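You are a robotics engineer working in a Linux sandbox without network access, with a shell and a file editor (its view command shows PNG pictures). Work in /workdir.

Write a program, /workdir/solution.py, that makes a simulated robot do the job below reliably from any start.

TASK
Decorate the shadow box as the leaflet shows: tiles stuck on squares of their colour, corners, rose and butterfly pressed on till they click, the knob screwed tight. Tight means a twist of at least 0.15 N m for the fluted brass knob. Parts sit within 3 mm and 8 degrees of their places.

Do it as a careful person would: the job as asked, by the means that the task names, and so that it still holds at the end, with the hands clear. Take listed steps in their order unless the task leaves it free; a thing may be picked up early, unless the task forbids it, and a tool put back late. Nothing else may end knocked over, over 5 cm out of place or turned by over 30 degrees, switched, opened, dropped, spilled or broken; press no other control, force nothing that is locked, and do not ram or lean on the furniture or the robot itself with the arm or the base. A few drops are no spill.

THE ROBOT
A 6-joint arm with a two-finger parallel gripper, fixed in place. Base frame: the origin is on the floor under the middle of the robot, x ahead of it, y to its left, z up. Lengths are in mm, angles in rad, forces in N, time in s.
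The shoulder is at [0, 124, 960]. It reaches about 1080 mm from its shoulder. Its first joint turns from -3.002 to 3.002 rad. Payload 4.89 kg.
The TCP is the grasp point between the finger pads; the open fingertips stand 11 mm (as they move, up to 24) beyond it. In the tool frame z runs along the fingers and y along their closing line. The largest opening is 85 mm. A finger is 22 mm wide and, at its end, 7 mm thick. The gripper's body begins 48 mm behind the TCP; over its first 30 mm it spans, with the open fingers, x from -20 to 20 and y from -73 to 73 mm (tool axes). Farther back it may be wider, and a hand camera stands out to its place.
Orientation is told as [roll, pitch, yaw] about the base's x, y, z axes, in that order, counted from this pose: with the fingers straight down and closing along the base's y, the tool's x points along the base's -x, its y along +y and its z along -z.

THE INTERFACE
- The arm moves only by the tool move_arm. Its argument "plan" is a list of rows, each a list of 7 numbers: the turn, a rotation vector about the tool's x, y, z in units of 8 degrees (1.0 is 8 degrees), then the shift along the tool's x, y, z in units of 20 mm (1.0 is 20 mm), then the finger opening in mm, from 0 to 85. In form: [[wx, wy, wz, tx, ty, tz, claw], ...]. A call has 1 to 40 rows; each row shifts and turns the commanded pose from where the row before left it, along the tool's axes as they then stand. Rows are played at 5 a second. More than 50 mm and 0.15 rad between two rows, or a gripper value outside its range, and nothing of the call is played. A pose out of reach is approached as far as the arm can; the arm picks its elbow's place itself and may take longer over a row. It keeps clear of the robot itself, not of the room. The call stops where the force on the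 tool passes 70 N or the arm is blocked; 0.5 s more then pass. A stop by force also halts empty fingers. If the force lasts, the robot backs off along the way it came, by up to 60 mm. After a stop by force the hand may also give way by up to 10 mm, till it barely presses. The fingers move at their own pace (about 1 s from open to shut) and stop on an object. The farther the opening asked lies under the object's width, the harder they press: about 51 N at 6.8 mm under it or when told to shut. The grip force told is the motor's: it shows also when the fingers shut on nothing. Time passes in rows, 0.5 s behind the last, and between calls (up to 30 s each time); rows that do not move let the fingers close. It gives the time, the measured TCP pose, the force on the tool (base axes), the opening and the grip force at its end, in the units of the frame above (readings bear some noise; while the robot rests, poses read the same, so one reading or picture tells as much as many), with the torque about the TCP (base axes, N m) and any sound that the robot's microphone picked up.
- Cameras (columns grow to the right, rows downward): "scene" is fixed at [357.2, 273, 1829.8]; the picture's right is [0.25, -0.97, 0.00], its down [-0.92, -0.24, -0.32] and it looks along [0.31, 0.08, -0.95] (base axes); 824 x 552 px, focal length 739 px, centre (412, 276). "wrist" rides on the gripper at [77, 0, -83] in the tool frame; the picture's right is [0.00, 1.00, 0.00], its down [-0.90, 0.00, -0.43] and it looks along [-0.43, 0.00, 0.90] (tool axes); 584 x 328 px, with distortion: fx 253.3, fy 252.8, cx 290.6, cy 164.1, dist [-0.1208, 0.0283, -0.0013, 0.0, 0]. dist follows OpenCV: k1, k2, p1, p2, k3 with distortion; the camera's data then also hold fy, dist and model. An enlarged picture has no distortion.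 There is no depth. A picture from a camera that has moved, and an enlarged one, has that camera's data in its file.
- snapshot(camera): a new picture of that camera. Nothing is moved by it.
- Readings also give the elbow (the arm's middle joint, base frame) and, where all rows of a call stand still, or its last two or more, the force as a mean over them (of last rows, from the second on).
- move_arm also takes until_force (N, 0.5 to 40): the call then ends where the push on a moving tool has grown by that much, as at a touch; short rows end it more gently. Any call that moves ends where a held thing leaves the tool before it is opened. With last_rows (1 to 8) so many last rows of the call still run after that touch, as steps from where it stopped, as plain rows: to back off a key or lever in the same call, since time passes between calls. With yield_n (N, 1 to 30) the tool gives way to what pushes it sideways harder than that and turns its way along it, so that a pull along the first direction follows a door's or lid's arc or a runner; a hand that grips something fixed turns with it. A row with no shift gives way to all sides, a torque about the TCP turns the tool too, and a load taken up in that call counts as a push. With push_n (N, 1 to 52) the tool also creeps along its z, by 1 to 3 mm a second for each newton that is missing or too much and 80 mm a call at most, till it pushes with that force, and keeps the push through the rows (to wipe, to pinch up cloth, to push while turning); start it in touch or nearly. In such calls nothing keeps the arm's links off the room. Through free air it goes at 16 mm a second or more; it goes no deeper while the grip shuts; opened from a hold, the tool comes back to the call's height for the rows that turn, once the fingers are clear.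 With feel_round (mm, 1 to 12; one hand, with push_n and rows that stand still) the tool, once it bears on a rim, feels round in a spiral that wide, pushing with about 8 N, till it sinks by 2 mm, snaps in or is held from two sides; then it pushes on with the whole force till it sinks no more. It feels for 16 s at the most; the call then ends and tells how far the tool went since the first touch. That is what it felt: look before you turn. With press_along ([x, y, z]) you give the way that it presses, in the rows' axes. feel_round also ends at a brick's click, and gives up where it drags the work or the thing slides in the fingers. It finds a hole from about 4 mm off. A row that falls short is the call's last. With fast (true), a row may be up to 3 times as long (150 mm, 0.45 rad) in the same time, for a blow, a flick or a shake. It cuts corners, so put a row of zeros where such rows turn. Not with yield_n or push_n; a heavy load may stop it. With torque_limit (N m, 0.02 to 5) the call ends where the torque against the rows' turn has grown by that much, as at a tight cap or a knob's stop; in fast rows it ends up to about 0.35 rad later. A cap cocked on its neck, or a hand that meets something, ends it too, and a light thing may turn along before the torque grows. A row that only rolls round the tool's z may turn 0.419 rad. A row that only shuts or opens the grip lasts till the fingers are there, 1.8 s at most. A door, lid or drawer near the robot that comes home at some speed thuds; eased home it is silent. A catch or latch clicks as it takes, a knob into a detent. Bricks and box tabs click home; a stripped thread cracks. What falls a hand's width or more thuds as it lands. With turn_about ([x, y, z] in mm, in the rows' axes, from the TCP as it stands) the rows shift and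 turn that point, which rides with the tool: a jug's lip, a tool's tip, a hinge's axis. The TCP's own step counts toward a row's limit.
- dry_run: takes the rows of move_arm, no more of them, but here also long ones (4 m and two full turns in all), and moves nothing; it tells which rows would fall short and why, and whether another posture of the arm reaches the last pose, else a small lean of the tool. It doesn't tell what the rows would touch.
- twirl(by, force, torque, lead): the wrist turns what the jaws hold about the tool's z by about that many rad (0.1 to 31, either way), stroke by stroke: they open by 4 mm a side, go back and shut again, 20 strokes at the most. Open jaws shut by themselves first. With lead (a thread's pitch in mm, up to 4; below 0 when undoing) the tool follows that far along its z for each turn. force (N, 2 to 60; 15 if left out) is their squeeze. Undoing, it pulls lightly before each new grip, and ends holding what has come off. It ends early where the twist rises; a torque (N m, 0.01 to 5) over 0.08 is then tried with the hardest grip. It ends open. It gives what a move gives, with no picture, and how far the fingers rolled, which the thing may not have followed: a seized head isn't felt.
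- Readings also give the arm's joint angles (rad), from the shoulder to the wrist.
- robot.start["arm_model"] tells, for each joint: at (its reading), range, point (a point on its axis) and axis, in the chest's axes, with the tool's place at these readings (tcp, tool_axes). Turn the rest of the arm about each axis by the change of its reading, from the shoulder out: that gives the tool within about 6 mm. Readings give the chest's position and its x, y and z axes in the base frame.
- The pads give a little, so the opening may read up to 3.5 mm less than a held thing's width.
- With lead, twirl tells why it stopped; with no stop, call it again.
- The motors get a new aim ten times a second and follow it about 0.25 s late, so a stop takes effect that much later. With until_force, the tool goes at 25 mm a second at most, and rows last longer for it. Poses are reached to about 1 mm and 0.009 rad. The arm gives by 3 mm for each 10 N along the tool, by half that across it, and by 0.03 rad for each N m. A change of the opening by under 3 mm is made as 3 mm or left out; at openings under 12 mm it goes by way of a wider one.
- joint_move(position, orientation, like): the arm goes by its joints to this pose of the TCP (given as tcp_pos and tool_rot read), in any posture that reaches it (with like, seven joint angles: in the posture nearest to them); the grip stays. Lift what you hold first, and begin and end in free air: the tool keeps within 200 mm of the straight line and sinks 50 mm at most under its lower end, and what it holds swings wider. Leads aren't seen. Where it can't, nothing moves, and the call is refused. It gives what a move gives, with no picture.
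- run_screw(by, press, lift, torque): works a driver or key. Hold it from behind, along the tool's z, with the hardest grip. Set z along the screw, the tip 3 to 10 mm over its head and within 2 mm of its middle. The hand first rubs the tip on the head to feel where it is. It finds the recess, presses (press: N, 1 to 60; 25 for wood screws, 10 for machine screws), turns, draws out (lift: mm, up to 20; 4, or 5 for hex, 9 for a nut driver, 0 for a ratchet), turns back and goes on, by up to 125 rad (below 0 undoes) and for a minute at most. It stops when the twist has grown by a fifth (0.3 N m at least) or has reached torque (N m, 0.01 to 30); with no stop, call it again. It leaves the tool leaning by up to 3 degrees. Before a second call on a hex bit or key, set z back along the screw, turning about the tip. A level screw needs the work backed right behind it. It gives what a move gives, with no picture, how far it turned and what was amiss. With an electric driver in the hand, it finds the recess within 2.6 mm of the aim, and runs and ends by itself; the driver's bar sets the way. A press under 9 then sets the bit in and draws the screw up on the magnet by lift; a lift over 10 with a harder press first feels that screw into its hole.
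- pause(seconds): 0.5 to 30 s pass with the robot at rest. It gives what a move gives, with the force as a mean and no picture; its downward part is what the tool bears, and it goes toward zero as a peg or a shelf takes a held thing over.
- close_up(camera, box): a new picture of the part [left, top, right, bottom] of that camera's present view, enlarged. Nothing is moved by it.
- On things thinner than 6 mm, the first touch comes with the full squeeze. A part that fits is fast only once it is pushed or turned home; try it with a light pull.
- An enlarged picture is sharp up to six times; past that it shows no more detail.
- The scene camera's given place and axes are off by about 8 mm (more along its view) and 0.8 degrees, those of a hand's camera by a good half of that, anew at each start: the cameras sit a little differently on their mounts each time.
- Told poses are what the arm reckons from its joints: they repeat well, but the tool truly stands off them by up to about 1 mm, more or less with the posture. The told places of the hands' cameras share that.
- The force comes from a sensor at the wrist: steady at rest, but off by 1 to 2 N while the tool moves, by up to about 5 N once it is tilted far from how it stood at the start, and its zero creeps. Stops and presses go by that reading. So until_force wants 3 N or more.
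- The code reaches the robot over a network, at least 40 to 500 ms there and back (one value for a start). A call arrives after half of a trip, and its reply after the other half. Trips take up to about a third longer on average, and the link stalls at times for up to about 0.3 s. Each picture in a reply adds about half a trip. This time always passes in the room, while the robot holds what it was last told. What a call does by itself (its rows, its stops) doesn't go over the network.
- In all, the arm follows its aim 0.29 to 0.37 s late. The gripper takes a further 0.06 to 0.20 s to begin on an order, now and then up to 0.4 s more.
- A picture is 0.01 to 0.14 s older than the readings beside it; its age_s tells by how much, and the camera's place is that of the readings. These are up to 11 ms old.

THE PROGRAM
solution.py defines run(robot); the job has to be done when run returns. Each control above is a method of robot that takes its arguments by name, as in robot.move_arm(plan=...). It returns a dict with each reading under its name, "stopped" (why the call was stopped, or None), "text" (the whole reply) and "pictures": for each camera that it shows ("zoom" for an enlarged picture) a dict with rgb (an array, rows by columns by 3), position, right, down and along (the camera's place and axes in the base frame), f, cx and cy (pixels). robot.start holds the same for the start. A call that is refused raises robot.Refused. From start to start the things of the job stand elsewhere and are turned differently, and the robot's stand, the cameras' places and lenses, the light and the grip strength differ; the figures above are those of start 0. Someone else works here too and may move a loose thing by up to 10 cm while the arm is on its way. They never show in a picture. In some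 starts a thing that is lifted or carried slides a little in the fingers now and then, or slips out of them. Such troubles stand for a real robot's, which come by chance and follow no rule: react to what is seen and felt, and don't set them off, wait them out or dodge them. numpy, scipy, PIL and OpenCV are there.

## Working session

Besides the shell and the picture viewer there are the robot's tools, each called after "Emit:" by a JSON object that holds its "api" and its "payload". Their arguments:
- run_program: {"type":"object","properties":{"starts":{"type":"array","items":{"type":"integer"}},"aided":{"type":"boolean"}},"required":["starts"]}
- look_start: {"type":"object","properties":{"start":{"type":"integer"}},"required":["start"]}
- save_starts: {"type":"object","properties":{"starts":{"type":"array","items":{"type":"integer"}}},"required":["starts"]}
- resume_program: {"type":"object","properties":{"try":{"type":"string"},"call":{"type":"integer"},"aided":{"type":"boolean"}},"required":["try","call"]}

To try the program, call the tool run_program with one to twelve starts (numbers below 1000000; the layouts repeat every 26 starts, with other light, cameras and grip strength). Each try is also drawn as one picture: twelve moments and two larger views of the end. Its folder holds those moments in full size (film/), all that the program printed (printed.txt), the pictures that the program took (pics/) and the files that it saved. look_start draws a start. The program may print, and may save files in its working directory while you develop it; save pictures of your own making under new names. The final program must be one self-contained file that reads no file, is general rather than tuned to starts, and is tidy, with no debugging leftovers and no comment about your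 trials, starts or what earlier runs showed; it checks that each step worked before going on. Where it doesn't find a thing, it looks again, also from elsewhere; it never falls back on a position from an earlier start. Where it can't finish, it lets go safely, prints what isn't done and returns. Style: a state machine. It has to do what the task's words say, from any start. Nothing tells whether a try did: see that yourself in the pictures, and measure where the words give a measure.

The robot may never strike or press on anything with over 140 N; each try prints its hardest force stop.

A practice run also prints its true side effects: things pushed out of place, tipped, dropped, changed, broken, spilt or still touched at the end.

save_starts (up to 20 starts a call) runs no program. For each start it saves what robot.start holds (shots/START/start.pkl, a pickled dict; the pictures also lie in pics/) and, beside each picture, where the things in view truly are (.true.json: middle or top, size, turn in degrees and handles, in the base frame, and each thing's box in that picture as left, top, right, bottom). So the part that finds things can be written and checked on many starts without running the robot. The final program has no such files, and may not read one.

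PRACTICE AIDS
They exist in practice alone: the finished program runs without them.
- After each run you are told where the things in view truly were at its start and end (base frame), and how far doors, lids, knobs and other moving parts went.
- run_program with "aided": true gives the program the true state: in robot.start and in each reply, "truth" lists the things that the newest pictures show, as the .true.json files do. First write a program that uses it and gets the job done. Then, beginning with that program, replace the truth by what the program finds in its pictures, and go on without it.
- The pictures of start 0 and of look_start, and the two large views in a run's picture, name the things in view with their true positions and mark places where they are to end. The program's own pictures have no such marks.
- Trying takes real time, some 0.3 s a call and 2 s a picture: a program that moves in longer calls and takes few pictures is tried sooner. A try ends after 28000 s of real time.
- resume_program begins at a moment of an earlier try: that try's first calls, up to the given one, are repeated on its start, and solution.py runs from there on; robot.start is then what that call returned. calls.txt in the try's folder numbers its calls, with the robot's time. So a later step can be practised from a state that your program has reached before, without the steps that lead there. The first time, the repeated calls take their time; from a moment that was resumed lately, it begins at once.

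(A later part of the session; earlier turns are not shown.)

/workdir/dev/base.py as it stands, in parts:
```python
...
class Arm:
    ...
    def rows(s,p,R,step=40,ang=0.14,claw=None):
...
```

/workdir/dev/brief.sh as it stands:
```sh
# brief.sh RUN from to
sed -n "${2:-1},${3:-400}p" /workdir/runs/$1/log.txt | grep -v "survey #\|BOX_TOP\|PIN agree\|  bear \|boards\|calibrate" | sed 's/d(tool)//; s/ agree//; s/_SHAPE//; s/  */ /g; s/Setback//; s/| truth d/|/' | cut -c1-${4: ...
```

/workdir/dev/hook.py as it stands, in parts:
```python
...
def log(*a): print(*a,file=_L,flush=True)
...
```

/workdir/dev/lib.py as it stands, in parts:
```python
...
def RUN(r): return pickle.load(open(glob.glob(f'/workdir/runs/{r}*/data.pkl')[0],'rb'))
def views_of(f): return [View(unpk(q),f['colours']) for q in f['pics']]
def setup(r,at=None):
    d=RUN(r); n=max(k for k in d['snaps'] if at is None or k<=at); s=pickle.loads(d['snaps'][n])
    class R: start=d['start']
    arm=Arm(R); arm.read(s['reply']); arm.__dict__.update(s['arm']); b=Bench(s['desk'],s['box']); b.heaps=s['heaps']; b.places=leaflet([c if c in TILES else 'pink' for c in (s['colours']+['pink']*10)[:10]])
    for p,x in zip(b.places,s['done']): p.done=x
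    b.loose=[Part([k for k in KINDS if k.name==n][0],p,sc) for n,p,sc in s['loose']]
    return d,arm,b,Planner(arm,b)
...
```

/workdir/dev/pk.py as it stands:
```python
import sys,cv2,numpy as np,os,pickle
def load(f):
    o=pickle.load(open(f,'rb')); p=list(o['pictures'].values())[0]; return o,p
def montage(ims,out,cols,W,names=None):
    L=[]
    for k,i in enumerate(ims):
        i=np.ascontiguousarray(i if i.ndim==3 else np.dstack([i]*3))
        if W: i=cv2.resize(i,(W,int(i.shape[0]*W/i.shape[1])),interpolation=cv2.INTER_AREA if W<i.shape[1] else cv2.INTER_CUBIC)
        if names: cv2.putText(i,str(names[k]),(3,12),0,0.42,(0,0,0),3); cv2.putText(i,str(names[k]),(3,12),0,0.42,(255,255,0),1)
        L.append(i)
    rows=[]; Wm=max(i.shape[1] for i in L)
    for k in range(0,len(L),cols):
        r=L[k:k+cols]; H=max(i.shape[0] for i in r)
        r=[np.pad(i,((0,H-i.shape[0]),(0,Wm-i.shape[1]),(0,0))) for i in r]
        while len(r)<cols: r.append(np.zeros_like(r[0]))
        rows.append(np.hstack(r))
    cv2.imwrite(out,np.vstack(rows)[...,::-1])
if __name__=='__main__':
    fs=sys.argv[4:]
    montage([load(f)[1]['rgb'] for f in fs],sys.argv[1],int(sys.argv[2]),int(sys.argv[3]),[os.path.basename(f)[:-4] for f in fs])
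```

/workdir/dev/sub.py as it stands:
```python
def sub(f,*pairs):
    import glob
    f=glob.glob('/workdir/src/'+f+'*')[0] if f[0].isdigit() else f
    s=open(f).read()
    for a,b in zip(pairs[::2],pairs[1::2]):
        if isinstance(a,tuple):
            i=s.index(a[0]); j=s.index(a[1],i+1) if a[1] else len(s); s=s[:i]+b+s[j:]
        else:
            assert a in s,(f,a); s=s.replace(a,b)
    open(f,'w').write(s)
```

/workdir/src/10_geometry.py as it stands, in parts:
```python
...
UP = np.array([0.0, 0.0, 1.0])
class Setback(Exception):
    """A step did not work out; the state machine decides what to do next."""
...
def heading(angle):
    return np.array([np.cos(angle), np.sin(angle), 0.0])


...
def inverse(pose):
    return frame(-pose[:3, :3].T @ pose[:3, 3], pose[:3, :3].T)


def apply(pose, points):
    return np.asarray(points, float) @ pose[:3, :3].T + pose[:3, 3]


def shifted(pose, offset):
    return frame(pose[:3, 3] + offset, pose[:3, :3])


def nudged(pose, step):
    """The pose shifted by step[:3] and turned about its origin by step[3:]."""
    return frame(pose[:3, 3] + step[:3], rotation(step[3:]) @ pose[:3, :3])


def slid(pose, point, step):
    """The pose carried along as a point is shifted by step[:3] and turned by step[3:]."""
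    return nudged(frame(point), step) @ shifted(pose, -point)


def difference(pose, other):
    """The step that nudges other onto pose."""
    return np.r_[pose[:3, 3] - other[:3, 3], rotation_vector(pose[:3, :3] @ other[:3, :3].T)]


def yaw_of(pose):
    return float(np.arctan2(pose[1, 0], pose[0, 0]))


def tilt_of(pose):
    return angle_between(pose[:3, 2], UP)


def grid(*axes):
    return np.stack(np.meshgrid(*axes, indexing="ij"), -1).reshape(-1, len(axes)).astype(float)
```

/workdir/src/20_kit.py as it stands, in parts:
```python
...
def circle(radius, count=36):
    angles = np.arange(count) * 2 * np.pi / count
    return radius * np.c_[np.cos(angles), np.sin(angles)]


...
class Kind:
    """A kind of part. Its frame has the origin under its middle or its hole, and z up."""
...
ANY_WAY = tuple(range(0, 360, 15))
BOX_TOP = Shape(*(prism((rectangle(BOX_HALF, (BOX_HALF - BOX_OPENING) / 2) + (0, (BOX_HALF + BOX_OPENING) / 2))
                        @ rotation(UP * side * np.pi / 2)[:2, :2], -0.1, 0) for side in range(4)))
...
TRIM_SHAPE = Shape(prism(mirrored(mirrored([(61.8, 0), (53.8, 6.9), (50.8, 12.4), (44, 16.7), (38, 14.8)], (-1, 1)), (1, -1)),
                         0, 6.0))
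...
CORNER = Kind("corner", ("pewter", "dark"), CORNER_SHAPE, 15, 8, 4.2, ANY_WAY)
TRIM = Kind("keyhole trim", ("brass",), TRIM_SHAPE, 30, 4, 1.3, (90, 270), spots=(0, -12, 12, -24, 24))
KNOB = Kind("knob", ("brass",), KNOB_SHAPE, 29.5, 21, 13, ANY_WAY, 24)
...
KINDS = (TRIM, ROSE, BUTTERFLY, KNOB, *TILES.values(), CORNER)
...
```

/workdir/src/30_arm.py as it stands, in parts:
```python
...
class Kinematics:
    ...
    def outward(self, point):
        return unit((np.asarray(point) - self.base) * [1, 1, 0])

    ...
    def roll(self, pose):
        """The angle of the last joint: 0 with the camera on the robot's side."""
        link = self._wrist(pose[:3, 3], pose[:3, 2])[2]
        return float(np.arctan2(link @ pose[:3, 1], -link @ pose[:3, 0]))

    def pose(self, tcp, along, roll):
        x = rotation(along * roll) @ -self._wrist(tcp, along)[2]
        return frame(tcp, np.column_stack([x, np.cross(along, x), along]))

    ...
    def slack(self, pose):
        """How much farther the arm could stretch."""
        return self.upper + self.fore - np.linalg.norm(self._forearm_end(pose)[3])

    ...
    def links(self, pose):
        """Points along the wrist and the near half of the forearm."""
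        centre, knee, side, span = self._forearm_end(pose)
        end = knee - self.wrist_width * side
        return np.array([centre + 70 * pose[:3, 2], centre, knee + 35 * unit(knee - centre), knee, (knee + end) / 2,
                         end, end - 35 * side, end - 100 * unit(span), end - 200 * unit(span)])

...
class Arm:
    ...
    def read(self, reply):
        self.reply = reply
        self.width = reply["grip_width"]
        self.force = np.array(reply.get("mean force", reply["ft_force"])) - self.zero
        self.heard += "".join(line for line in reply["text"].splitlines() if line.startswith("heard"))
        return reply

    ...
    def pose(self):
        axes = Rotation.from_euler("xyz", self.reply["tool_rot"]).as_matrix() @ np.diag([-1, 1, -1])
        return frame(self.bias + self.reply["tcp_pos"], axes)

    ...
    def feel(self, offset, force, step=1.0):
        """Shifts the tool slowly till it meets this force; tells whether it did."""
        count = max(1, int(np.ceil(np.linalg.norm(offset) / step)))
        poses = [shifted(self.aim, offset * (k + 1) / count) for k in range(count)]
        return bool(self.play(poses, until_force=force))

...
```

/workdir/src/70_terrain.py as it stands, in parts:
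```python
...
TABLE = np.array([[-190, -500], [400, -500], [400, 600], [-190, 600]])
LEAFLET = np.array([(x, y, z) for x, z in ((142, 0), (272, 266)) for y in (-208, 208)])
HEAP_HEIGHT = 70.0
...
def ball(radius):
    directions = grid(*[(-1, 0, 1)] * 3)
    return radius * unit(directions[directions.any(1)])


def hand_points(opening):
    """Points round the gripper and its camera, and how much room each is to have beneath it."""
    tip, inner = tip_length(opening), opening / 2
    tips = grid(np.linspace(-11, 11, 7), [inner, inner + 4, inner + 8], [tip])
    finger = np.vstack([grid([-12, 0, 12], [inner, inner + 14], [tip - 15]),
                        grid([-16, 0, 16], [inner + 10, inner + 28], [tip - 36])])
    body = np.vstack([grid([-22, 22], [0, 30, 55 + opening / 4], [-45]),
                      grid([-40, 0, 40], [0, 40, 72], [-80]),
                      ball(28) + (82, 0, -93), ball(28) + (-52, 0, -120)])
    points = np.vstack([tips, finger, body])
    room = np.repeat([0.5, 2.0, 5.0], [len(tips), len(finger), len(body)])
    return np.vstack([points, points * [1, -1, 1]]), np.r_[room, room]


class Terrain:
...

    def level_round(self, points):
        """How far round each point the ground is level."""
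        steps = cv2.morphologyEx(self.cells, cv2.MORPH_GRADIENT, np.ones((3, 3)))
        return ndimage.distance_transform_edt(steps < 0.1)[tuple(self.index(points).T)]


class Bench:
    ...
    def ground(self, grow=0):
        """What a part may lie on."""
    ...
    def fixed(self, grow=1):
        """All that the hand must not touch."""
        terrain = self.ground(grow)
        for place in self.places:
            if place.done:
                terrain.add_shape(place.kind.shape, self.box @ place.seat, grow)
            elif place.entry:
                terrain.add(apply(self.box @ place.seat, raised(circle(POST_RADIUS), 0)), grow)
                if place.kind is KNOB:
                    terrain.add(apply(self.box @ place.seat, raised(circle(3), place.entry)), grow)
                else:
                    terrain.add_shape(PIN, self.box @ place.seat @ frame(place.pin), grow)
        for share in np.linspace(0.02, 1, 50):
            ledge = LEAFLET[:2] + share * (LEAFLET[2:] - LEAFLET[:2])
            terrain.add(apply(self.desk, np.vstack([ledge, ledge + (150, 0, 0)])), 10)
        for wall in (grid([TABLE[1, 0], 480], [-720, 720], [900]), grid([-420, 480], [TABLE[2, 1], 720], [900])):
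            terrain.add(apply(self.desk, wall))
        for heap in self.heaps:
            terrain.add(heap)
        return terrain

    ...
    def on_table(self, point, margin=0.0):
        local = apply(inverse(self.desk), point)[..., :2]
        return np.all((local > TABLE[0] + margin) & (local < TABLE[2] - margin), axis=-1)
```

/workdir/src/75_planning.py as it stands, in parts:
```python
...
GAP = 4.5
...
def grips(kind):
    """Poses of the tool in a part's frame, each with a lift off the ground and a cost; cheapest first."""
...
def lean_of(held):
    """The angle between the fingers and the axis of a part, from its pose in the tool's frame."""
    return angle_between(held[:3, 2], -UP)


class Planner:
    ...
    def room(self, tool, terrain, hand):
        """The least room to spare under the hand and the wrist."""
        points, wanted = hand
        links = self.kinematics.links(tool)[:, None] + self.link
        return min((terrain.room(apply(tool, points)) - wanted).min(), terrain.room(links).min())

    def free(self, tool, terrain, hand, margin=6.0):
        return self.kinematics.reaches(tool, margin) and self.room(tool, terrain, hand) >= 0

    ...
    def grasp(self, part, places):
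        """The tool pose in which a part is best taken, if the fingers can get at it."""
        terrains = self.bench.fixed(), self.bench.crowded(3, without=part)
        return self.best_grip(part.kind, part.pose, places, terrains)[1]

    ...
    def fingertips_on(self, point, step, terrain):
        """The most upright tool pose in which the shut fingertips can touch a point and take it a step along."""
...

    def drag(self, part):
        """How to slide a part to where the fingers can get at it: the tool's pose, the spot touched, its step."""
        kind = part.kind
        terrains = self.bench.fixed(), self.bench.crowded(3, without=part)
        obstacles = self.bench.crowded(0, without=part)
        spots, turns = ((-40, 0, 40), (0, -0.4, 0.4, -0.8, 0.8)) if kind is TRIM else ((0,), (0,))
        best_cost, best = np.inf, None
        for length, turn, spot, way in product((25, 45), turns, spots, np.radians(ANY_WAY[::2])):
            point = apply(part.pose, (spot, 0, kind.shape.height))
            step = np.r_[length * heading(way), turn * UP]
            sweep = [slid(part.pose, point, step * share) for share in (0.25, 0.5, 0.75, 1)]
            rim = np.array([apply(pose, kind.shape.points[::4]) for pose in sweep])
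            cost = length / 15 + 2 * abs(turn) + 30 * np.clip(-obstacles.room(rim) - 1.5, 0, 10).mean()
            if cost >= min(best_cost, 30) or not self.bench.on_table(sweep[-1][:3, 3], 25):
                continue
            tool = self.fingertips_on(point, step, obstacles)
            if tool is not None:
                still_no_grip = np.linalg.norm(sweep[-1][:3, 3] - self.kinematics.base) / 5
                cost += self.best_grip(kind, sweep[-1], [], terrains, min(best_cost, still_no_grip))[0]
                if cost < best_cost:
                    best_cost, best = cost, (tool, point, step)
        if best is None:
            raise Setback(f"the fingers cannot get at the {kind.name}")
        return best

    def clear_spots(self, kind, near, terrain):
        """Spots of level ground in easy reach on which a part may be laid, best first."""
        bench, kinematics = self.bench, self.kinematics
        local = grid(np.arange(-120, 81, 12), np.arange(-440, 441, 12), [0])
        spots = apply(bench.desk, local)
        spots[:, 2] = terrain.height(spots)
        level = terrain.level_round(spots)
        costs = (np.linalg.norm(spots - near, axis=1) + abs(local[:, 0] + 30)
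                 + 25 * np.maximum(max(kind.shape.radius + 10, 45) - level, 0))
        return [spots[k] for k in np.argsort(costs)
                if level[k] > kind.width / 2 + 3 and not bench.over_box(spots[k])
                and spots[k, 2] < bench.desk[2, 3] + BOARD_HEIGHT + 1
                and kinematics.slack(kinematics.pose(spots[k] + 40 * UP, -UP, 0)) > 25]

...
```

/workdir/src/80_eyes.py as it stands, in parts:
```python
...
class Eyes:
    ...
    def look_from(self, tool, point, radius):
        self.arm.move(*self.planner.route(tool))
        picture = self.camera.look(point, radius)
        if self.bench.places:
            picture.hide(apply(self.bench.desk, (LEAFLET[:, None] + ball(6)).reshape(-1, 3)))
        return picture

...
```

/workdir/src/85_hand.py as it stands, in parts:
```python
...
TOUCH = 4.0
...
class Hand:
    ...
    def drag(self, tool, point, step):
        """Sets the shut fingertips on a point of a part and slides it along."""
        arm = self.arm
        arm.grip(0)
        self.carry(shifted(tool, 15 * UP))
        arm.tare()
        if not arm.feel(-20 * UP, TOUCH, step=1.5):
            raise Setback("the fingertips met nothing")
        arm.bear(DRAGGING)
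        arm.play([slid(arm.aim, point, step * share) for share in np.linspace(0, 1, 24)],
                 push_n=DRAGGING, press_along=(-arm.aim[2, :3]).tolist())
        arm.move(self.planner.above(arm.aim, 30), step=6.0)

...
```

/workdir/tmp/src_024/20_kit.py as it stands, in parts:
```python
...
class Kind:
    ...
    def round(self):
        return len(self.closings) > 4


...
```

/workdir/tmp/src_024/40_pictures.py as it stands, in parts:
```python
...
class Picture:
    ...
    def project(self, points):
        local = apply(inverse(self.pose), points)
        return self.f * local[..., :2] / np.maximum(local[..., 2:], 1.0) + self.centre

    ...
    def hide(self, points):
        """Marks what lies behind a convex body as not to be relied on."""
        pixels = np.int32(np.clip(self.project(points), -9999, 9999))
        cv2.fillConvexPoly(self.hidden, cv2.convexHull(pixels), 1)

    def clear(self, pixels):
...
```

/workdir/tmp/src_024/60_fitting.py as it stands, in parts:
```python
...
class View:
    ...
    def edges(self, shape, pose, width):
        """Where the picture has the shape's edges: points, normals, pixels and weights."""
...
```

View /workdir/tmp/a.png

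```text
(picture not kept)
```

```bash
cd /workdir; cat > dev/t16.py <<'E'
exec(open('/workdir/dev/lib.py').read())
for r,at,i in (('027_start180',636,119),('027_start180',625,118),('027_start171',581,115)):
    d,arm,b,pl=setup(r,at); K=arm.kinematics; pose=d['fits'][i]['pose']; fixed=b.fixed()
    print(r,'base',K.base,'desk',apply(inverse(b.desk),pose[:3,3]),'dist',np.linalg.norm((pose[:3,3]-K.base)[:2]),'radial',np.degrees(np.arctan2(*K.outward(pose[:3,3])[1::-1])),np.degrees(yaw_of(pose)),'desk yaw',np.degrees(yaw_of(b.desk)))
    for spot in (24,44):
        k=Kind('t',('brass',),TRIM_SHAPE,30,4,1.3,(90,270),spots=(spot,-spot)); rows={}
        for cost,g,rise in grips(k):
            if rise: continue
            t=pose@g; lean=round(np.degrees(lean_of(inverse(g))))
            if t[:3,2]@K.outward(t[:3,3])<0 or lean%10 or t[2,0]<0: continue
            pts,w=hand_points(39); row=(round(K.slack(t)),round((fixed.room(apply(t,pts))-w).min(),1),round(fixed.room(K.links(t)[:,None]+pl.link).min()),round(K.roll(t),2))
            if lean not in rows or row[0]>rows[lean][0]: rows[lean]=row
        print(' spot',spot,'(slack,hand,links,roll)',{a:tuple(map(float,v)) for a,v in sorted(rows.items())})
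E
python3 dev/t16.py
```

```text
027_start180 base [ 59.9  -0.1 960.1] desk [169.16 291.27   0.38] dist 1018.4960460514344 radial 46.80917760540622 85.24710720217072 desk yaw 0.19316870347754905
 spot 24 (slack,hand,links,roll) {0: (-75.0, -5.9, 44.0, -0.82), 10: (-41.0, -113.8, 39.0, 2.3), 20: (-11.0, -123.3, 20.0, 2.29), 30: (15.0, -135.6, 12.0, 2.29), 40: (36.0, -149.3, -6.0, 2.31), 50: (48.0, -159.1, -28.0, 2.37), 60: (48.0, -173.5, -78.0, 2.46), 70: (33.0, -192.0, -154.0, 2.62)}
 spot 44 (slack,hand,links,roll) {0: (-59.0, -107.2, 50.0, -0.84), 10: (-26.0, -129.2, 32.0, 2.28), 20: (3.0, -134.1, 20.0, 2.27), 30: (30.0, -140.9, 12.0, 2.27), 40: (51.0, -144.0, 0.0, 2.29), 50: (62.0, -155.8, -18.0, 2.34), 60: (62.0, -173.5, -65.0, 2.44), 70: (47.0, -192.0, -137.0, 2.59)}
027_start180 base [ 59.9  -0.1 960.1] desk [170.68 335.2    0.61] dist 1051.8677854916139 radial 48.39270599756415 85.01886691485983 desk yaw 0.19316870347754905
 spot 24 (slack,hand,links,roll) {0: (-108.0, -5.7, 23.0, -0.78), 10: (-74.0, -5.7, 30.0, 2.34), 20: (-43.0, 2.3, 25.0, 2.33), 30: (-16.0, -6.8, 12.0, 2.33), 40: (6.0, -139.2, -14.0, 2.36), 50: (18.0, -160.9, -51.0, 2.42), 60: (18.0, -178.6, -106.0, 2.51), 70: (4.0, -197.1, -177.0, 2.66)}
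 spot 44 (slack,hand,links,roll) {0: (-92.0, -5.7, 34.0, -0.8), 10: (-58.0, -5.7, 41.0, 2.32), 20: (-28.0, -96.5, 36.0, 2.31), 30: (0.0, -130.0, 12.0, 2.32), 40: (21.0, -139.2, -2.0, 2.34), 50: (33.0, -155.5, -40.0, 2.4), 60: (33.0, -173.2, -89.0, 2.49), 70: (18.0, -191.7, -165.0, 2.65)}
027_start171 base [ 59.9   0.2 959.9] desk [122.47 286.54   8.62] dist 982.2409325793305 radial 48.448949473510005 148.5368219126427 desk yaw 0.10047971754310572
 spot 24 (slack,hand,links,roll) {0: (-53.0, 2.3, 146.0, -1.86), 10: (-47.0, 2.3, 145.0, -1.82), 20: (-43.0, 2.3, 138.0, -1.79), 30: (-41.0, 2.2, 125.0, -1.76), 40: (-42.0, 2.1, 107.0, -1.73), 50: (-44.0, 2.0, 84.0, -1.71), 60: (-48.0, 1.9, 57.0, -1.79), 70: (-56.0, -17.9, 35.0, -1.68)}
 spot 44 (slack,hand,links,roll) {0: (-50.0, 2.3, 146.0, -1.84), 10: (-45.0, 2.3, 145.0, -1.8), 20: (-42.0, 2.3, 138.0, -1.77), 30: (-41.0, 2.2, 125.0, -1.73), 40: (-42.0, 2.1, 107.0, -1.7), 50: (-45.0, 2.0, 92.0, -1.67), 60: (-49.0, 6.2, 54.0, -1.83), 70: (-57.0, -13.2, 35.0, -1.62)}
```

```bash
cd /workdir; cat > tmp/e.py <<'E'
exec(open('/workdir/dev/sub.py').read())
sub('75',
('    def drag(self, part):','    def clear_spots'),
'''    def ways_out(self, part, obstacles):
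        """The steps that would take a part onto open ground where the fingers get at it."""
        kind, crowded = part.kind, self.bench.crowded(2, without=part)
        hand = hand_points(kind.width + 2 * GAP)
        some_grips = [shifted(grip, rise * UP) for _, grip, rise in grips(kind)[::29]]
        shifts, turns = np.arange(-75, 76, 15), np.arange(-1.5, 1.6, 0.3) if kind is TRIM else [0]
        steps = grid(shifts, shifts, [0], [0], [0], turns)
        poses = [nudged(part.pose, step) for step in steps]
        return steps[[obstacles.overlap(kind.shape, pose) < 0.05 and self.bench.on_table(pose[:3, 3], 25)
                      and any(self.free(pose @ grip, crowded, hand) for grip in some_grips) for pose in poses]]

    def drag(self, part):
        """How to slide a part toward where the fingers get at it: the tool's pose, the spot touched, its step."""
        kind, obstacles = part.kind, self.bench.crowded(0, without=part)
        toward_robot = np.r_[-150 * self.kinematics.outward(part.pose[:3, 3]), 0, 0, 0]
        goals = np.vstack([self.ways_out(part, obstacles), toward_robot])
        options = []
        for length, spot, way in product((25, 45), (0, -48, 48) if kind is TRIM else (0,), np.radians(ANY_WAY)):
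            point, shift = apply(part.pose, (spot, 0, kind.shape.height)), length * heading(way)
            trailing = np.cross(spot * part.pose[:3, 0], shift)[2] / (spot ** 2 + kind.shape.radius ** 2 / 2)
            step = np.r_[shift, trailing * UP]
            sweep = [slid(part.pose, point, step * share) for share in (0.25, 0.5, 0.75, 1)]
            left = np.linalg.norm((goals - difference(sweep[-1], part.pose)) * (1, 1, 1, 0, 0, 60), axis=1)
            overlap = np.mean([obstacles.overlap(kind.shape, pose) for pose in sweep])
            if overlap < 1 and self.bench.on_table(sweep[-1][:3, 3], 25):
                options.append((np.sort(left)[:12].mean() + 150 * overlap, point, step))
        for _, point, step in sorted(options, key=lambda option: option[0]):
            tool = self.fingertips_on(point, step, obstacles)
            if tool is not None:
                return tool, point, step
        raise Setback(f"the fingers cannot get at the {kind.name}")

''')
sub('70',
'''    def level_round''','''    def overlap(self, shape, pose):
        """How deep, on average, a body would stand in the ground."""
        return np.clip(-self.room(apply(pose, shape.points[::4])) - 2.5, 0, 10).mean()

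    def level_round''',
'''                      grid([-40, 0, 40], [0, 40, 72], [-80]),''','''                      grid([-22, 0, 22], [50, 72], [-78]), grid([-40, 40], [0, 30], [-80]),''',
'''LEAFLET = np.array([(x, y, z) for x, z in ((142, 0), (272, 266)) for y in (-208, 208)])''',
'''LEAFLET = np.linspace(np.linspace((142, -208, 0), (142, 208, 0), 20),
                      np.linspace((272, -208, 266), (272, 208, 266), 20), 50)''',
'''        for share in np.linspace(0.02, 1, 50):
            ledge = LEAFLET[:2] + share * (LEAFLET[2:] - LEAFLET[:2])
''','''        for ledge in LEAFLET[1:]:
''')
sub('80','(LEAFLET[:, None] + ball(6))','(LEAFLET[:, :, None] + ball(6))')
sub('40','''        pixels = np.int32(np.clip(self.project(points), -9999, 9999))
        cv2.fillConvexPoly(self.hidden, cv2.convexHull(pixels), 1)
''','''        pixels = self.project(points[apply(inverse(self.pose), points)[:, 2] > 1]) - self.centre
        pixels /= np.maximum(np.linalg.norm(pixels, axis=1, keepdims=True) / 9999, 1)
        if len(pixels):
            cv2.fillConvexPoly(self.hidden, cv2.convexHull(np.int32(pixels + self.centre)), 1)
''')
sub('20','spots=(0, -12, 12, -24, 24)','spots=(0, -16, 16, -32, 32)')
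sub('85','if not arm.feel(-20 * UP, TOUCH, step=1.5):\n            raise Setback("the fingertips met','if not arm.feel(-30 * UP, TOUCH, step=1.5):\n            raise Setback("the fingertips met')
E
python3 tmp/e.py; cat > dev/t17.py <<'E'
exec(open('/workdir/dev/lib.py').read())
import multiprocessing as mp
def go(a):
    r,at,i,c=a; out=[]
    d,arm,b,pl=setup(r,at); K=arm.kinematics; f=d['fits'][i]; kind=[k for k in KINDS if k.name==f['kind']][0]
    part=min([p for p in b.loose if p.kind is kind],key=lambda p:np.linalg.norm(p.pose[:3,3]-f['pose'][:3,3])); part.pose=f['pose']
    for n in range(7):
        t0=time.time(); g=pl.grasp(part,[])
        s='%s %.0f'%(apply(inverse(b.desk),part.pose[:3,3])[:2].round(),np.degrees(yaw_of(part.pose)))
        if g is not None: out.append(s+' GRASP lean %.0f slack %.0f'%(np.degrees(lean_of(inverse(g)@part.pose)),K.slack(g))); break
        try: tool,point,step=pl.drag(part)
        except Setback as e: out.append(str(e)); break
        out.append(s+' spot %.0f %s tilt %.0f (%.0fs)'%(apply(inverse(part.pose),point)[0],step[[0,1,5]],180-np.degrees(tilt_of(tool)),time.time()-t0))
        part.pose=slid(part.pose,point,step*[.9,.9,0,0,0,c])
    return f'{r} {c}\n  '+'\n  '.join(out)
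with mp.Pool(6) as p:
    for o in p.map(go,[(r,at,i,c) for r,at,i in (('027_start180',625,118),('027_start171',581,115),('026_start136',148,25)) for c in (0.5,1.1)]+[('026_start136',25,0,1)]): print(o)
E
nproc; OMP_NUM_THREADS=1 python3 dev/t17.py
```

```text
2
027_start180 0.5
  [171. 335.] 85 spot 0 [ 17.68 -17.68  -0.  ] tilt 43 (5s)
  [187. 319.] 85 spot -48 [-24.15  -6.47  -0.27] tilt 34 (2s)
  [171. 312.] 77 spot 0 [25.  0.  0.] tilt 43 (2s)
  [194. 312.] 77 spot -48 [-17.68  17.68  -0.24] tilt 43 (2s)
  [183. 327.] 70 spot -48 [-12.5   21.65  -0.22] tilt 34 (2s)
  [177. 344.] 64 spot 0 [ 12.5  -21.65  -0.  ] tilt 43 (1s)
  [188. 325.] 64 spot -48 [-12.5   21.65  -0.24] tilt 34 (2s)
027_start180 1.1
  [171. 335.] 85 spot 0 [ 17.68 -17.68  -0.  ] tilt 43 (5s)
  [187. 319.] 85 spot -48 [-24.15  -6.47  -0.27] tilt 34 (3s)
  [178. 310.] 68 spot -48 [ 0.   25.   -0.11] tilt 26 (1s)
  [184. 330.] 62 spot 0 [ 17.68 -17.68  -0.  ] tilt 43 (2s)
  [199. 314.] 62 spot -48 [-17.68  17.68  -0.27] tilt 34 (2s)
  [195. 322.] 44 spot -48 [-6.47 24.15 -0.25] tilt 34 (2s)
  [197. 333.] 29 GRASP lean 35 slack 6
027_start171 0.5
  [122. 287.] 149 spot 48 [-38.97 -22.5    0.45] tilt 17 (6s)
  [ 92. 276.] 161 GRASP lean 20 slack 9
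027_start171 1.1
  [122. 287.] 149 spot 48 [-38.97 -22.5    0.45] tilt 17 (5s)
  [ 94. 289.] 177 GRASP lean 20 slack 7
026_start136 0.5
  [157. 340.] 147 spot 48 [-31.82 -31.82   0.5 ] tilt 34 (5s)
  [134. 322.] 161 spot 48 [ -0.   -45.     0.48] tilt 26 (3s)
  [136. 293.] 175 GRASP lean 35 slack 12
026_start136 1.1
  [157. 340.] 147 spot 48 [-31.82 -31.82   0.5 ] tilt 34 (5s)
  [137. 336.] 179 GRASP lean 50 slack 10
026_start136 1
  [ 157. -257.] 81 spot 0 [ 38.97 -22.5   -0.  ] tilt 9 (1s)
  [ 192. -277.] 81 GRASP lean 10 slack 109
```

```bash
cd /workdir; grep -h "^SCORE" runs/027_*/log.txt | sed 's/SCORE //; s/[a-z]* //g; s#/[-0-9]*/[0-9]# #g' | cut -c1-100; grep -n "calibrate" runs/027_start167/log.txt; sh dev/brief.sh 027_start167 8 70 130; grep -n -B6 -A3 "!!" runs/027_start167/log.txt | grep -v survey | cut -c1-220; grep -n "stopped" runs/027_start167/log.txt | cut -c1-250
```

```text
2.6 2.4 2.7 1.5 1.2 1.1 1.0 1.6 0.8 0.9 0.7 0.7 0.7 0.7 1.2 
1.9 1.3 0.5 1.8 1.6 0.7 1.3 0.5 1.0 1.4 0.5 0.5 0.9 0.9 1.3 
2.0 0.8 0.6 1.7 0.8 0.9 1.7 0.6 0.8 0.6 0.7 1.0 1.1 0.8 277.1 
1.0 1.1 1.4 0.7 1.0 0.8 0.9 0.6 1.4 0.5 0.6 0.8 0.8 1.3 1.3 
1.5 0.8 0.6 0.9 1.1 1.3 1.0 1.3 0.9 1.2 0.7 0.8 0.8 1.0 1.1 
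0.9 0.8 0.7 0.8 0.9 0.9 1.0 0.7 0.8 0.9 0.9 0.8 0.9 0.9 1.1 
0.8 0.7 0.7 0.6 1.0 0.5 0.6 0.9 0.7 0.8 0.5 1.0 1.0 1.3 1.1 
0.5 1.3 1.2 1.3 0.6 0.9 1.3 0.5 0.8 0.5 0.5 0.5 0.5 0.5 1.0 
0.9 0.8 0.9 0.9 1.4 1.2 1.3 0.9 0.7 0.9 0.6 0.9 0.6 0.6 1.1 
1.1 0.6 1.0 0.9 1.1 1.5 1.9 1.2 1.4 0.7 0.6 0.6 0.9 0.9 1.4 
1.1 0.6 0.9 1.0 0.7 0.7 0.6 0.9 0.6 1.4 1.0 0.6 1.0 1.2 1.3 
1.4 0.9 0.7 0.7 0.9 0.8 0.8 0.7 0.9 0.9 0.7 0.9 0.8 0.7 305.0 205.7 
3:   calibrate 6 [-4.78  3.69 -7.19] [558.53 451.84 765.5 ] yaw -94.62 rms 0.14
LOCATE #25 pink tile
 locate[0] #29 pink tile 0.89 [562.2 213.4 738.1] yaw 29 tilt 0.0 | [ 0.22 1.42 -0.36] yaw -89.9 tilt 0
 grasp lean 0 tooltilt 0 roll -0.4 slack 386
 fit[1] #32 TILE_TOP 0.97 [-0.03 0.07 0. ] [ 0. 0. -0.] | [ 0.21 1.49 -0.36] yaw 0.1 tilt 0
 took w 22.1 [ 0.08 0. 25.89]
 AIM #37 
 fit[3] #40 TILE 1.00 [ 0.35 -0. -0. ] [ 0. -0. 0.] | [ 0.72 1.18 -0.14] yaw -89.7 tilt 0
 fit[4] #40 TILE 1.00 [-0.13 -0. 0.72] [ 0. -0. 0.] | [ 1.2 1.14 -0.87] yaw -89.7 tilt 0
 FASTEN #40 
 put_on [ 0.52 -0.11 0.01] F [-1.4 -1.19 5.16]
 PRESS #52 
 press_on -0.41
 fit[6] #62 TILE 0.76 [-0.17 0.55 0. ] [ 0. -0. 0.8] | [ 0.22 1.1 -1. ] yaw -90.5 tilt 0
 fit[7] #62 TILE_TOP 0.95 [-0.38 0.49 0. ] [ 0. -0. 0.2] | [ 0.42 1.02 -1. ] yaw 0.0 tilt 0
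LOCATE #62 pink tile
 locate[8] #66 pink tile 1.00 [686.7 83.9 737.9] yaw 51 tilt 0.0 | [-0.32 0.94 -0.59] yaw 179.6 tilt 0
 grasp lean 0 tooltilt 0 roll 0.6 slack 297
 fit[9] #69 TILE_TOP 0.96 [-0.23 -0.18 -0. ] [-0. -0. 0.] | [-0.26 0.66 -0.59] yaw -0.4 tilt 0
 took w 22.1 [-0.39 0. 25.4 ]
 AIM #78 
 fit[11] #81 TILE 0.99 [-0.21 -0. -0. ] [ 0. 0. -0.] | [ 0.83 0.32 -1.02] yaw -179.8 tilt 0
 fit[12] #81 TILE 1.00 [-1.02 -0. 1.2 ] [ 0. 0. -0.] | [ 1.63 0.26 -2.22] yaw -179.8 tilt 0
 FASTEN #81 
 put_on [ 0.42 -0.1 -0.19] F [-0.87 -0.81 5.89]
 PRESS #90 
 press_on -0.59
 fit[14] #101 TILE 0.79 [0.89 0.84 0. ] [-0. -0. 0.1] | [-0.67 0.97 -0. ] yaw -179.7 tilt 0
 fit[15] #101 TILE_TOP 0.95 [-0.28 0.76 0. ] [ 0. 0. -0.1] | [ 0.48 0.79 -0. ] yaw 0.4 tilt 0
LOCATE #101 teal tile
 locate[16] #105 teal tile 1.00 [591.7 124.1 738.4] yaw 57 tilt 0.0 | [ 0.73 1.12 -0.1 ] yaw -90.4 tilt 0
 grasp lean 0 tooltilt 0 roll 0.6 slack 385
 fit[17] #108 TILE_TOP 0.78 [ 0.23 -0.37 -0. ] [ 0. 0. -0.1] | [ 0.33 0.94 -0.1 ] yaw -0.3 tilt 0
 took w 22.1 [-0.31 0. 25.98]
 AIM #113 
 fit[19] #116 TILE 0.99 [-0.34 0. 0. ] [-0. -0. 0.] | [ 0.7 0.22 -0.58] yaw -89.8 tilt 0
 fit[20] #116 TILE 1.00 [-1.51 -0.01 1.79] [-0. -0. -0.] | [ 1.86 0.12 -2.37] yaw -89.8 tilt 0
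 FASTEN #116 
 put_on [-0.85 -0.07 0.11] F [-1.2 -0.88 6.22]
 PRESS #129 
 press_on -0.51
 fit[22] #140 TILE 0.97 [0.93 0.59 0.01] [ 0. 0. -0.7] | [-0.66 1.14 -0. ] yaw -90.0 tilt 0
 fit[23] #140 TILE_TOP 0.99 [0.76 0.49 0. ] [ 0. 0. -0.7] | [-0.5 1.03 -0. ] yaw -0.0 tilt 0
LOCATE #140 teal tile
 locate[24] #144 teal tile 1.00 [686.5 225.8 738.1] yaw 80 tilt 0.0 | [ 0.47 0.8 -0.45] yaw -89.7 tilt 0
 grasp lean 0 tooltilt 0 roll 0.3 slack 263
 fit[25] #147 TILE_TOP 0.79 [-0.14 -0.5 -0. ] [ 0. 0. -0.1] | [ 0.52 0.28 -0.45] yaw 0.4 tilt 0
 took w 22.1 [ 0.03 0. 25.68]
 AIM #152 
 fit[27] #155 TILE 0.99 [ 0.46 0. -0. ] [-0. -0. -0.] | [ 0.48 -0.12 -0.11] yaw -89.9 tilt 0
 fit[28] #155 TILE 1.00 [-0.85 0.01 2.16] [-0. -0. -0.] | [ 1.8 -0.22 -2.27] yaw -89.9 tilt 0
192-   fit[80] #419 TILE_SHAPE agree 0.78 d(tool) [-0.19  0.96  0.01] [ 0.  -0.   0.1] | truth d [-0.25  1.27 -1.  ] yaw 90.3 tilt 0
193-   fit[81] #419 TILE_TOP agree 1.00 d(tool) [-0.26  0.82  0.01] [-0.   0.  -0.1] | truth d [-0.1   1.32 -1.  ] yaw 0.5 tilt 0
194-LOCATE #419 corner
195-   locate[82] #423 corner agree 0.86 [444.1 871.1 730.3] yaw -116 tilt 0.0 | truth d [ 0.43  0.79 -0.23] yaw -0.6 tilt 0
196-   grasp lean 10 tooltilt 10 roll 0.4 slack 9
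197-   fit[83] #426 CORNER_SHAPE agree 0.89 d(tool) [ 0.19 -0.2  -0.03] [ 0.1 -0.   0.3] | truth d [ 0.33  0.5  -0.23] yaw -0.9 tilt 0
198:  !! pick Setback('the fingers did not get the corner') w 5.1
199-  RECOVER #431 
201-LOCATE #435 corner
248:   #545 move_arm {} z792.6 F [-2.5, -1.83, 39.24] M [-0.09, 0.06, 0.05] w 14.7 stops so far: 1, the hardest at 70 N | stopped in row 3: the force on the tool passed its limit at 70 N (the readings are from after the stop); the commanded pose is n
269:   #605 move_arm {'push_n': 10.0, 'feel_round': 5.0} z796.0 F [-1.14, -0.25, 7.67] M [-0.02, -0.04, 0.0] w 14.7 the tool went since the first touch: [1.7, -0.3, -5.2] | stops so far: 1, the hardest at 70 N | stopped in row 2: it sank and bears ag
341:   #776 twirl {'by': 18.85, 'lead': 1.0, 'force': 20.0, 'torque': 0.25} z810.9 F [-0.07, 0.65, 0.26] M [-0.07, -0.01, 0.0] w 42.9 stops so far: 1, the hardest at 70 N | fingers rolled: 3.962 | strokes: 4 | stopped: the twist at the wrist rose to 
379:   #868 move_arm {'push_n': 10.0, 'feel_round': 5.0} z784.1 F [-0.47, -0.89, 7.29] M [-0.03, 0.0, -0.01] w 14.1 the tool went since the first touch: [1.6, -0.3, -6.5] | heard: snap | stops so far: 1, the hardest at 70 N | stopped in row 2: it san
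```

```bash
cd /workdir; cat > dev/tiles.py <<'E'
import re,glob,sys,numpy as np
num=lambda s:[float(x) for x in re.findall(r'-?\d+\.?\d*',s)]
rows=[]
for f in sorted(glob.glob(f'/workdir/runs/{sys.argv[1]}*/log.txt')):
    for blk in open(f).read().split('\nLOCATE')[1:]:
        if 'tile' not in blk.split('\n')[0] or 'press_on' not in blk: continue
        a,b=blk.split('FASTEN')[:2]; fit=r'fit\[(\d+)\] #\d+ %s agree (\S+) d\(tool\) \[(.*?)\]'
        h=re.findall(fit%'TILE_SHAPE',a)[-2:]; s=max(re.findall(fit%'TILE_\\w+',b)[:2],key=lambda x:float(x[1])); bx=re.findall(fit%'BOX_TOP',a)[-1]; b2=re.findall(fit%'BOX_TOP',b)[0]
        po=num(re.findall(r'put_on \[(.*?)\]',b)[0]); pr=num(re.findall(r'press_on (\S+)',b)[0])[0]; e=num(s[2])[:2]
        rows.append(e+[po[2]-pr])
        if np.hypot(*e)>float(sys.argv[2]) or po[2]-pr>1.3: print(f.split('/')[-2][-3:],h[0][0],'seat',e,s[1],'| level',h[0][1],num(h[0][2])[0],'sunk',h[-1][1],num(h[-1][2])[::2],'| dz %.1f'%(po[2]-pr),'put',po[:2],'| box',bx[1],num(bx[2])[:2],b2[1],num(b2[2])[:2])
r=np.array(rows); print(len(r),r.mean(0).round(2),r.std(0).round(2))
E
python3 dev/tiles.py 027 1.3; sed -n 238,252p runs/027_start167/log.txt | cut -c1-200
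```

```text
167 27 seat [1.63, 1.59] 0.99 | level 0.99 0.46 sunk 1.00 [-0.85, 2.16] | dz 0.5 put [0.26, 0.56] | box 0.70 [-0.9, 0.55] 0.71 [-0.3, -0.27]
167 43 seat [1.45, 1.61] 0.99 | level 1.00 -0.41 sunk 1.00 [-1.32, 1.54] | dz 0.4 put [0.11, 0.5] | box 0.80 [-0.29, 0.52] 0.72 [-0.37, -0.59]
167 51 seat [0.41, 1.84] 0.81 | level 1.00 -0.51 sunk 1.00 [-1.13, 0.99] | dz 0.1 put [0.12, 0.48] | box 0.68 [0.14, 1.08] 0.59 [-0.02, -1.04]
169 3 seat [-2.13, -0.06] 0.85 | level 1.00 0.72 sunk 1.00 [-0.8, 2.25] | dz 1.7 put [0.2, -0.06] | box 0.77 [0.31, 0.02] 0.79 [0.58, 0.22]
169 29 seat [-1.33, 0.21] 0.84 | level 1.00 0.17 sunk 1.00 [-0.42, 0.75] | dz 0.1 put [0.4, -0.01] | box 0.77 [-0.11, 0.48] 0.80 [-0.01, -0.08]
169 37 seat [-1.71, 0.52] 0.81 | level 1.00 0.25 sunk 1.00 [-0.91, 1.51] | dz 0.3 put [0.08, -0.17] | box 0.81 [-0.25, 0.19] 0.78 [0.41, -0.52]
169 45 seat [1.51, -0.4] 0.96 | level 0.80 0.77 sunk 1.00 [-1.52, 3.62] | dz -1.2 put [-0.09, 0.72] | box 0.79 [-0.05, 0.02] 0.84 [-0.03, -0.11]
169 72 seat [-0.91, 1.04] 0.83 | level 1.00 0.06 sunk 1.00 [-1.15, 1.65] | dz -0.3 put [0.75, -0.14] | box 0.82 [0.06, 0.37] 0.80 [-0.1, -0.49]
169 80 seat [-2.27, -0.38] 0.80 | level 0.94 1.18 sunk 1.00 [-0.58, 2.7] | dz 2.1 put [0.16, -0.1] | box 0.73 [0.02, 0.43] 0.71 [-0.13, -0.35]
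171 19 seat [-0.67, 0.65] 0.96 | level 0.96 1.15 sunk 0.96 [-0.03, 1.83] | dz 1.8 put [-0.1, -0.15] | box 0.93 [-0.18, 0.18] 0.93 [0.34, -0.07]
171 59 seat [1.24, 1.32] 1.00 | level 0.78 0.75 sunk 0.99 [-1.39, 3.58] | dz -1.7 put [-0.19, 0.37] | box 0.81 [-0.23, 0.07] 0.75 [-0.08, -0.03]
171 67 seat [-1.65, 0.92] 0.97 | level 0.99 0.23 sunk 0.98 [-1.15, 2.0] | dz 0.8 put [-0.0, 0.7] | box 0.87 [0.77, -0.06] 0.81 [0.13, -0.07]
172 37 seat [-1.46, -0.26] 0.78 | level 1.00 0.36 sunk 1.00 [-1.45, 2.81] | dz 0.2 put [0.11, 0.13] | box 0.78 [-0.61, -0.34] 0.83 [0.43, 0.3]
172 61 seat [-1.33, -0.36] 0.88 | level 0.99 0.94 sunk 1.00 [-0.59, 2.32] | dz -0.4 put [0.07, 1.13] | box 0.86 [0.01, -0.6] 0.84 [0.4, 0.02]
173 59 seat [-1.36, -0.19] 0.95 | level 1.00 0.84 sunk 1.00 [0.88, 0.02] | dz 0.2 put [0.84, 0.18] | box 0.84 [0.84, 0.3] 0.85 [0.18, 0.16]
173 75 seat [-0.13, 1.45] 0.99 | level 1.00 0.01 sunk 1.00 [-0.7, 0.96] | dz 0.6 put [0.76, -0.02] | box 0.87 [-0.03, -0.19] 0.92 [0.04, -0.17]
176 19 seat [0.1, 1.36] 0.98 | level 1.00 -0.22 sunk 1.00 [-0.68, 0.63] | dz 0.0 put [0.31, 0.75] | box 0.94 [0.66, 0.25] 0.88 [-0.28, -0.25]
178 59 seat [-2.13, -0.31] 0.95 | level 0.99 1.04 sunk 1.00 [-0.6, 2.45] | dz 2.2 put [0.58, -0.67] | box 0.79 [0.13, -0.03] 0.70 [0.01, -0.21]
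178 67 seat [-0.81, 1.22] 1.00 | level 1.00 0.07 sunk 1.00 [-0.81, 1.17] | dz 0.6 put [-0.75, 0.11] | box 0.81 [0.49, -0.06] 0.79 [0.55, -0.15]
179 3 seat [-0.96, 1.39] 0.83 | level 1.00 -0.15 sunk 1.00 [-0.16, 0.01] | dz 0.2 put [0.84, 0.46] | box 0.77 [0.37, 0.19] 0.75 [-0.07, -0.67]
180 27 seat [-0.35, 1.31] 0.71 | level 1.00 -0.37 sunk 1.00 [-0.72, 0.5] | dz 0.1 put [0.3, 0.52] | box 0.80 [0.13, 0.12] 0.75 [-0.04, -0.16]
121 [-0.34  0.27  0.21] [0.67 0.61 0.56]
  AIM #523 
   fit[98] #525 BOX_TOP agree 0.90 d(tool) [-0.26 -0.05  0.  ] [-0.   0.  -0.1] | truth d [0.31 0.59 7.45] yaw 0.4 tilt 0
   fit[99] #526 PIN agree 1.00 d(tool) [-0.39  0.21  0.  ] [-0.  0. -0.] 
   fit[100] #527 CORNER_SHAPE agree 0.94 d(tool) [ 1.13  0.04 -0.  ] [0.  0.  0.7] | truth d [ 0.25  0.98 -1.09] yaw -0.5 tilt 1
   fit[101] #527 CORNER_SHAPE agree 0.94 d(tool) [0.53 0.01 1.12] [0.  0.  0.8] | truth d [ 0.59  1.48 -2.21] yaw -0.7 tilt 1
  FASTEN #527 
   put_on [ 0.49 -0.27  0.89] F [-0.2  -0.14  5.03]
   bear 16.0 [-0.5  -2.16 13.94] z 795.3
   bear 30.0 [-2.54 -2.33 28.17] z 795.2
   #543 move_arm {} z794.5 F [-5.1, -3.7, 33.3] M [-0.28, 0.05, 0.0] w 14.7 heard: snap
   #545 move_arm {} z792.6 F [-2.5, -1.83, 39.24] M [-0.09, 0.06, 0.05] w 14.7 stops so far: 1, the hardest at 70 N | stopped in row 3: the force on the tool passed its limit at 70 N (the readings are
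   bear 42.0 [-2.21 -2.29 39.84] z 792.4
   fit[102] #553 BOX_TOP agree 0.80 d(tool) [-0.15 -0.56  0.  ] [0.  0.  0.1] | truth d [-0.1   0.84  7.45] yaw 0.3 tilt 0
   fit[103] #554 CORNER_SHAPE agree 0.84 d(tool) [-1.06 -0.46  0.02] [0. 0. 0.] | truth d [ 0.85  1.81 -1.  ] yaw -0.7 tilt 0
LOCATE #554 corner
```

```bash
cd /workdir; sed -n 84,140p src/50*; cat > dev/t18.py <<'E'
exec(open('/workdir/dev/lib.py').read())
ims=[];names=[]
for r,idx in (('027_start167',(26,29)),('027_start169',(36,39))):
    d=RUN(r)
    for i in idx:
        f=d['fits'][i]; v=views_of(f)[0]; p=v.picture; im=np.uint8(np.clip(p.rgb,0,255)).copy()
        pts,n,px,w=v.edges(BOX_TOP,f['pose'],0.3)
        for q,ww in zip(p.project(apply(f['pose'],pts)),w): cv2.circle(im,(int(q[0]*8),int(q[1]*8)),4,(0,255,0) if ww>0.5 else (255,0,0),-1,cv2.LINE_AA,3)
        ims.append(im); names.append(f'{i} {f["shape"]} {im.shape}')
montage(ims,'tmp/a.png',2,0,names)
E
python3 dev/t18.py
```

```text
    """The dots in the box's printed squares: their numbers, pixels and colours."""
    cell, half = 0.5, 260
    plane = frame(centre)
    red = picture.plan_view(chroma(picture.rgb)[0], plane, half, cell)
    light = picture.plan_view(picture.rgb[..., :2].mean(2), plane, half, cell)
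    blob = np.log((blur(light, 5 / cell) + 5) / (blur(light, 2 / cell) + 5))
    peaks = np.argwhere((blob == cv2.dilate(blob, np.ones((25, 25)))) & (blob > 0.1) & (abs(red) > 0.2))
    peaks = peaks[np.all((peaks > 20) & (peaks < len(light) - 20), axis=1)]
    peaks = peaks[np.argsort(-(blob * abs(red))[tuple(peaks.T)])[:60]]
    spots, pattern = peaks @ [cell, 1j * cell], SQUARES @ [1, 1j]
    best = (0, [], [])
    for i, j in np.argwhere(abs(abs(spots[:, None] - spots) / 60 - 1) < 0.25):
        for first in (0, 2, 5, 7):
            similarity = (spots[j] - spots[i]) / (pattern[first + 2] - pattern[first])
            misses = abs((spots[i] + (pattern - pattern[first]) * similarity)[:, None] - spots)
            hits = np.flatnonzero(misses.min(1) < 3.5)
            best = max(best, (len(hits) - misses.min(1)[hits].mean() / 4, hits, misses.argmin(1)[hits]),
                       key=lambda option: option[0])
    if len(best[1]) < 8:
        return []
    dots = []
    offsets = grid(np.arange(-9, 9.1, 0.3), np.arange(-9, 9.1, 0.3), [0])
    radius = np.linalg.norm(offsets, axis=1)
    for number, peak in zip(best[1], peaks[best[2]]):
        point = centre + np.r_[peak * cell - half, 0]
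        for _ in range(3):
            patch = sample(picture.rgb, picture.project(point + offsets)[None])[0, :, :2].mean(1)
            paper, ink = np.median(patch[(radius > 6.5) & (radius < 9)]), np.median(patch[radius < 2])
            weight = ramp((paper - patch) / max(paper - ink, 1), 0.2, 0.8) * (radius < 6.5) + 1e-9
            point = point + weight @ offsets / weight.sum()
        if patch[(radius > 6.5) & (radius < 8)].min() > (paper + ink) / 2:
            dots.append((number, picture.project(point), "pink" if red[tuple(peak)] > 0 else "teal"))
    return dots


def calibrate(views, height):
    """The hand camera's true seat and the box's pose, from pictures of the dots."""
    squares = np.c_[SQUARES, np.zeros(len(SQUARES))]
    seen = [(picture, squares[[d[0] for d in dots]], np.array([d[1] for d in dots]))
            for picture, dots in views]
    picture, model, pixels = seen[0]
    spots, pattern = picture.at_height(pixels, height)[:, :2] @ [1, 1j], model[:, :2] @ [1, 1j]
    similarity, middle = np.linalg.lstsq(np.c_[pattern, np.ones(len(model))], spots, rcond=None)[0]

    def misses(x):
        box = frame(x[6:9], yaw=x[9])
        parts = [x[:3] / 6 * 0.3, x[3:6] / 0.01 * 0.3]
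        for picture, model, pixels in seen:
            picture.pose = picture.told @ nudged(np.eye(4), x[:6])
            parts.append((picture.project(apply(box, model)) - pixels).ravel())
        return np.concatenate(parts)

    guess = np.r_[np.zeros(6), middle.real, middle.imag, height, np.angle(similarity)]
    x = least_squares(misses, guess, x_scale="jac").x
    return nudged(np.eye(4), x[:6]), frame(x[6:9], yaw=x[9]), float(np.sqrt(np.mean(misses(x)[6:] ** 2)))
```

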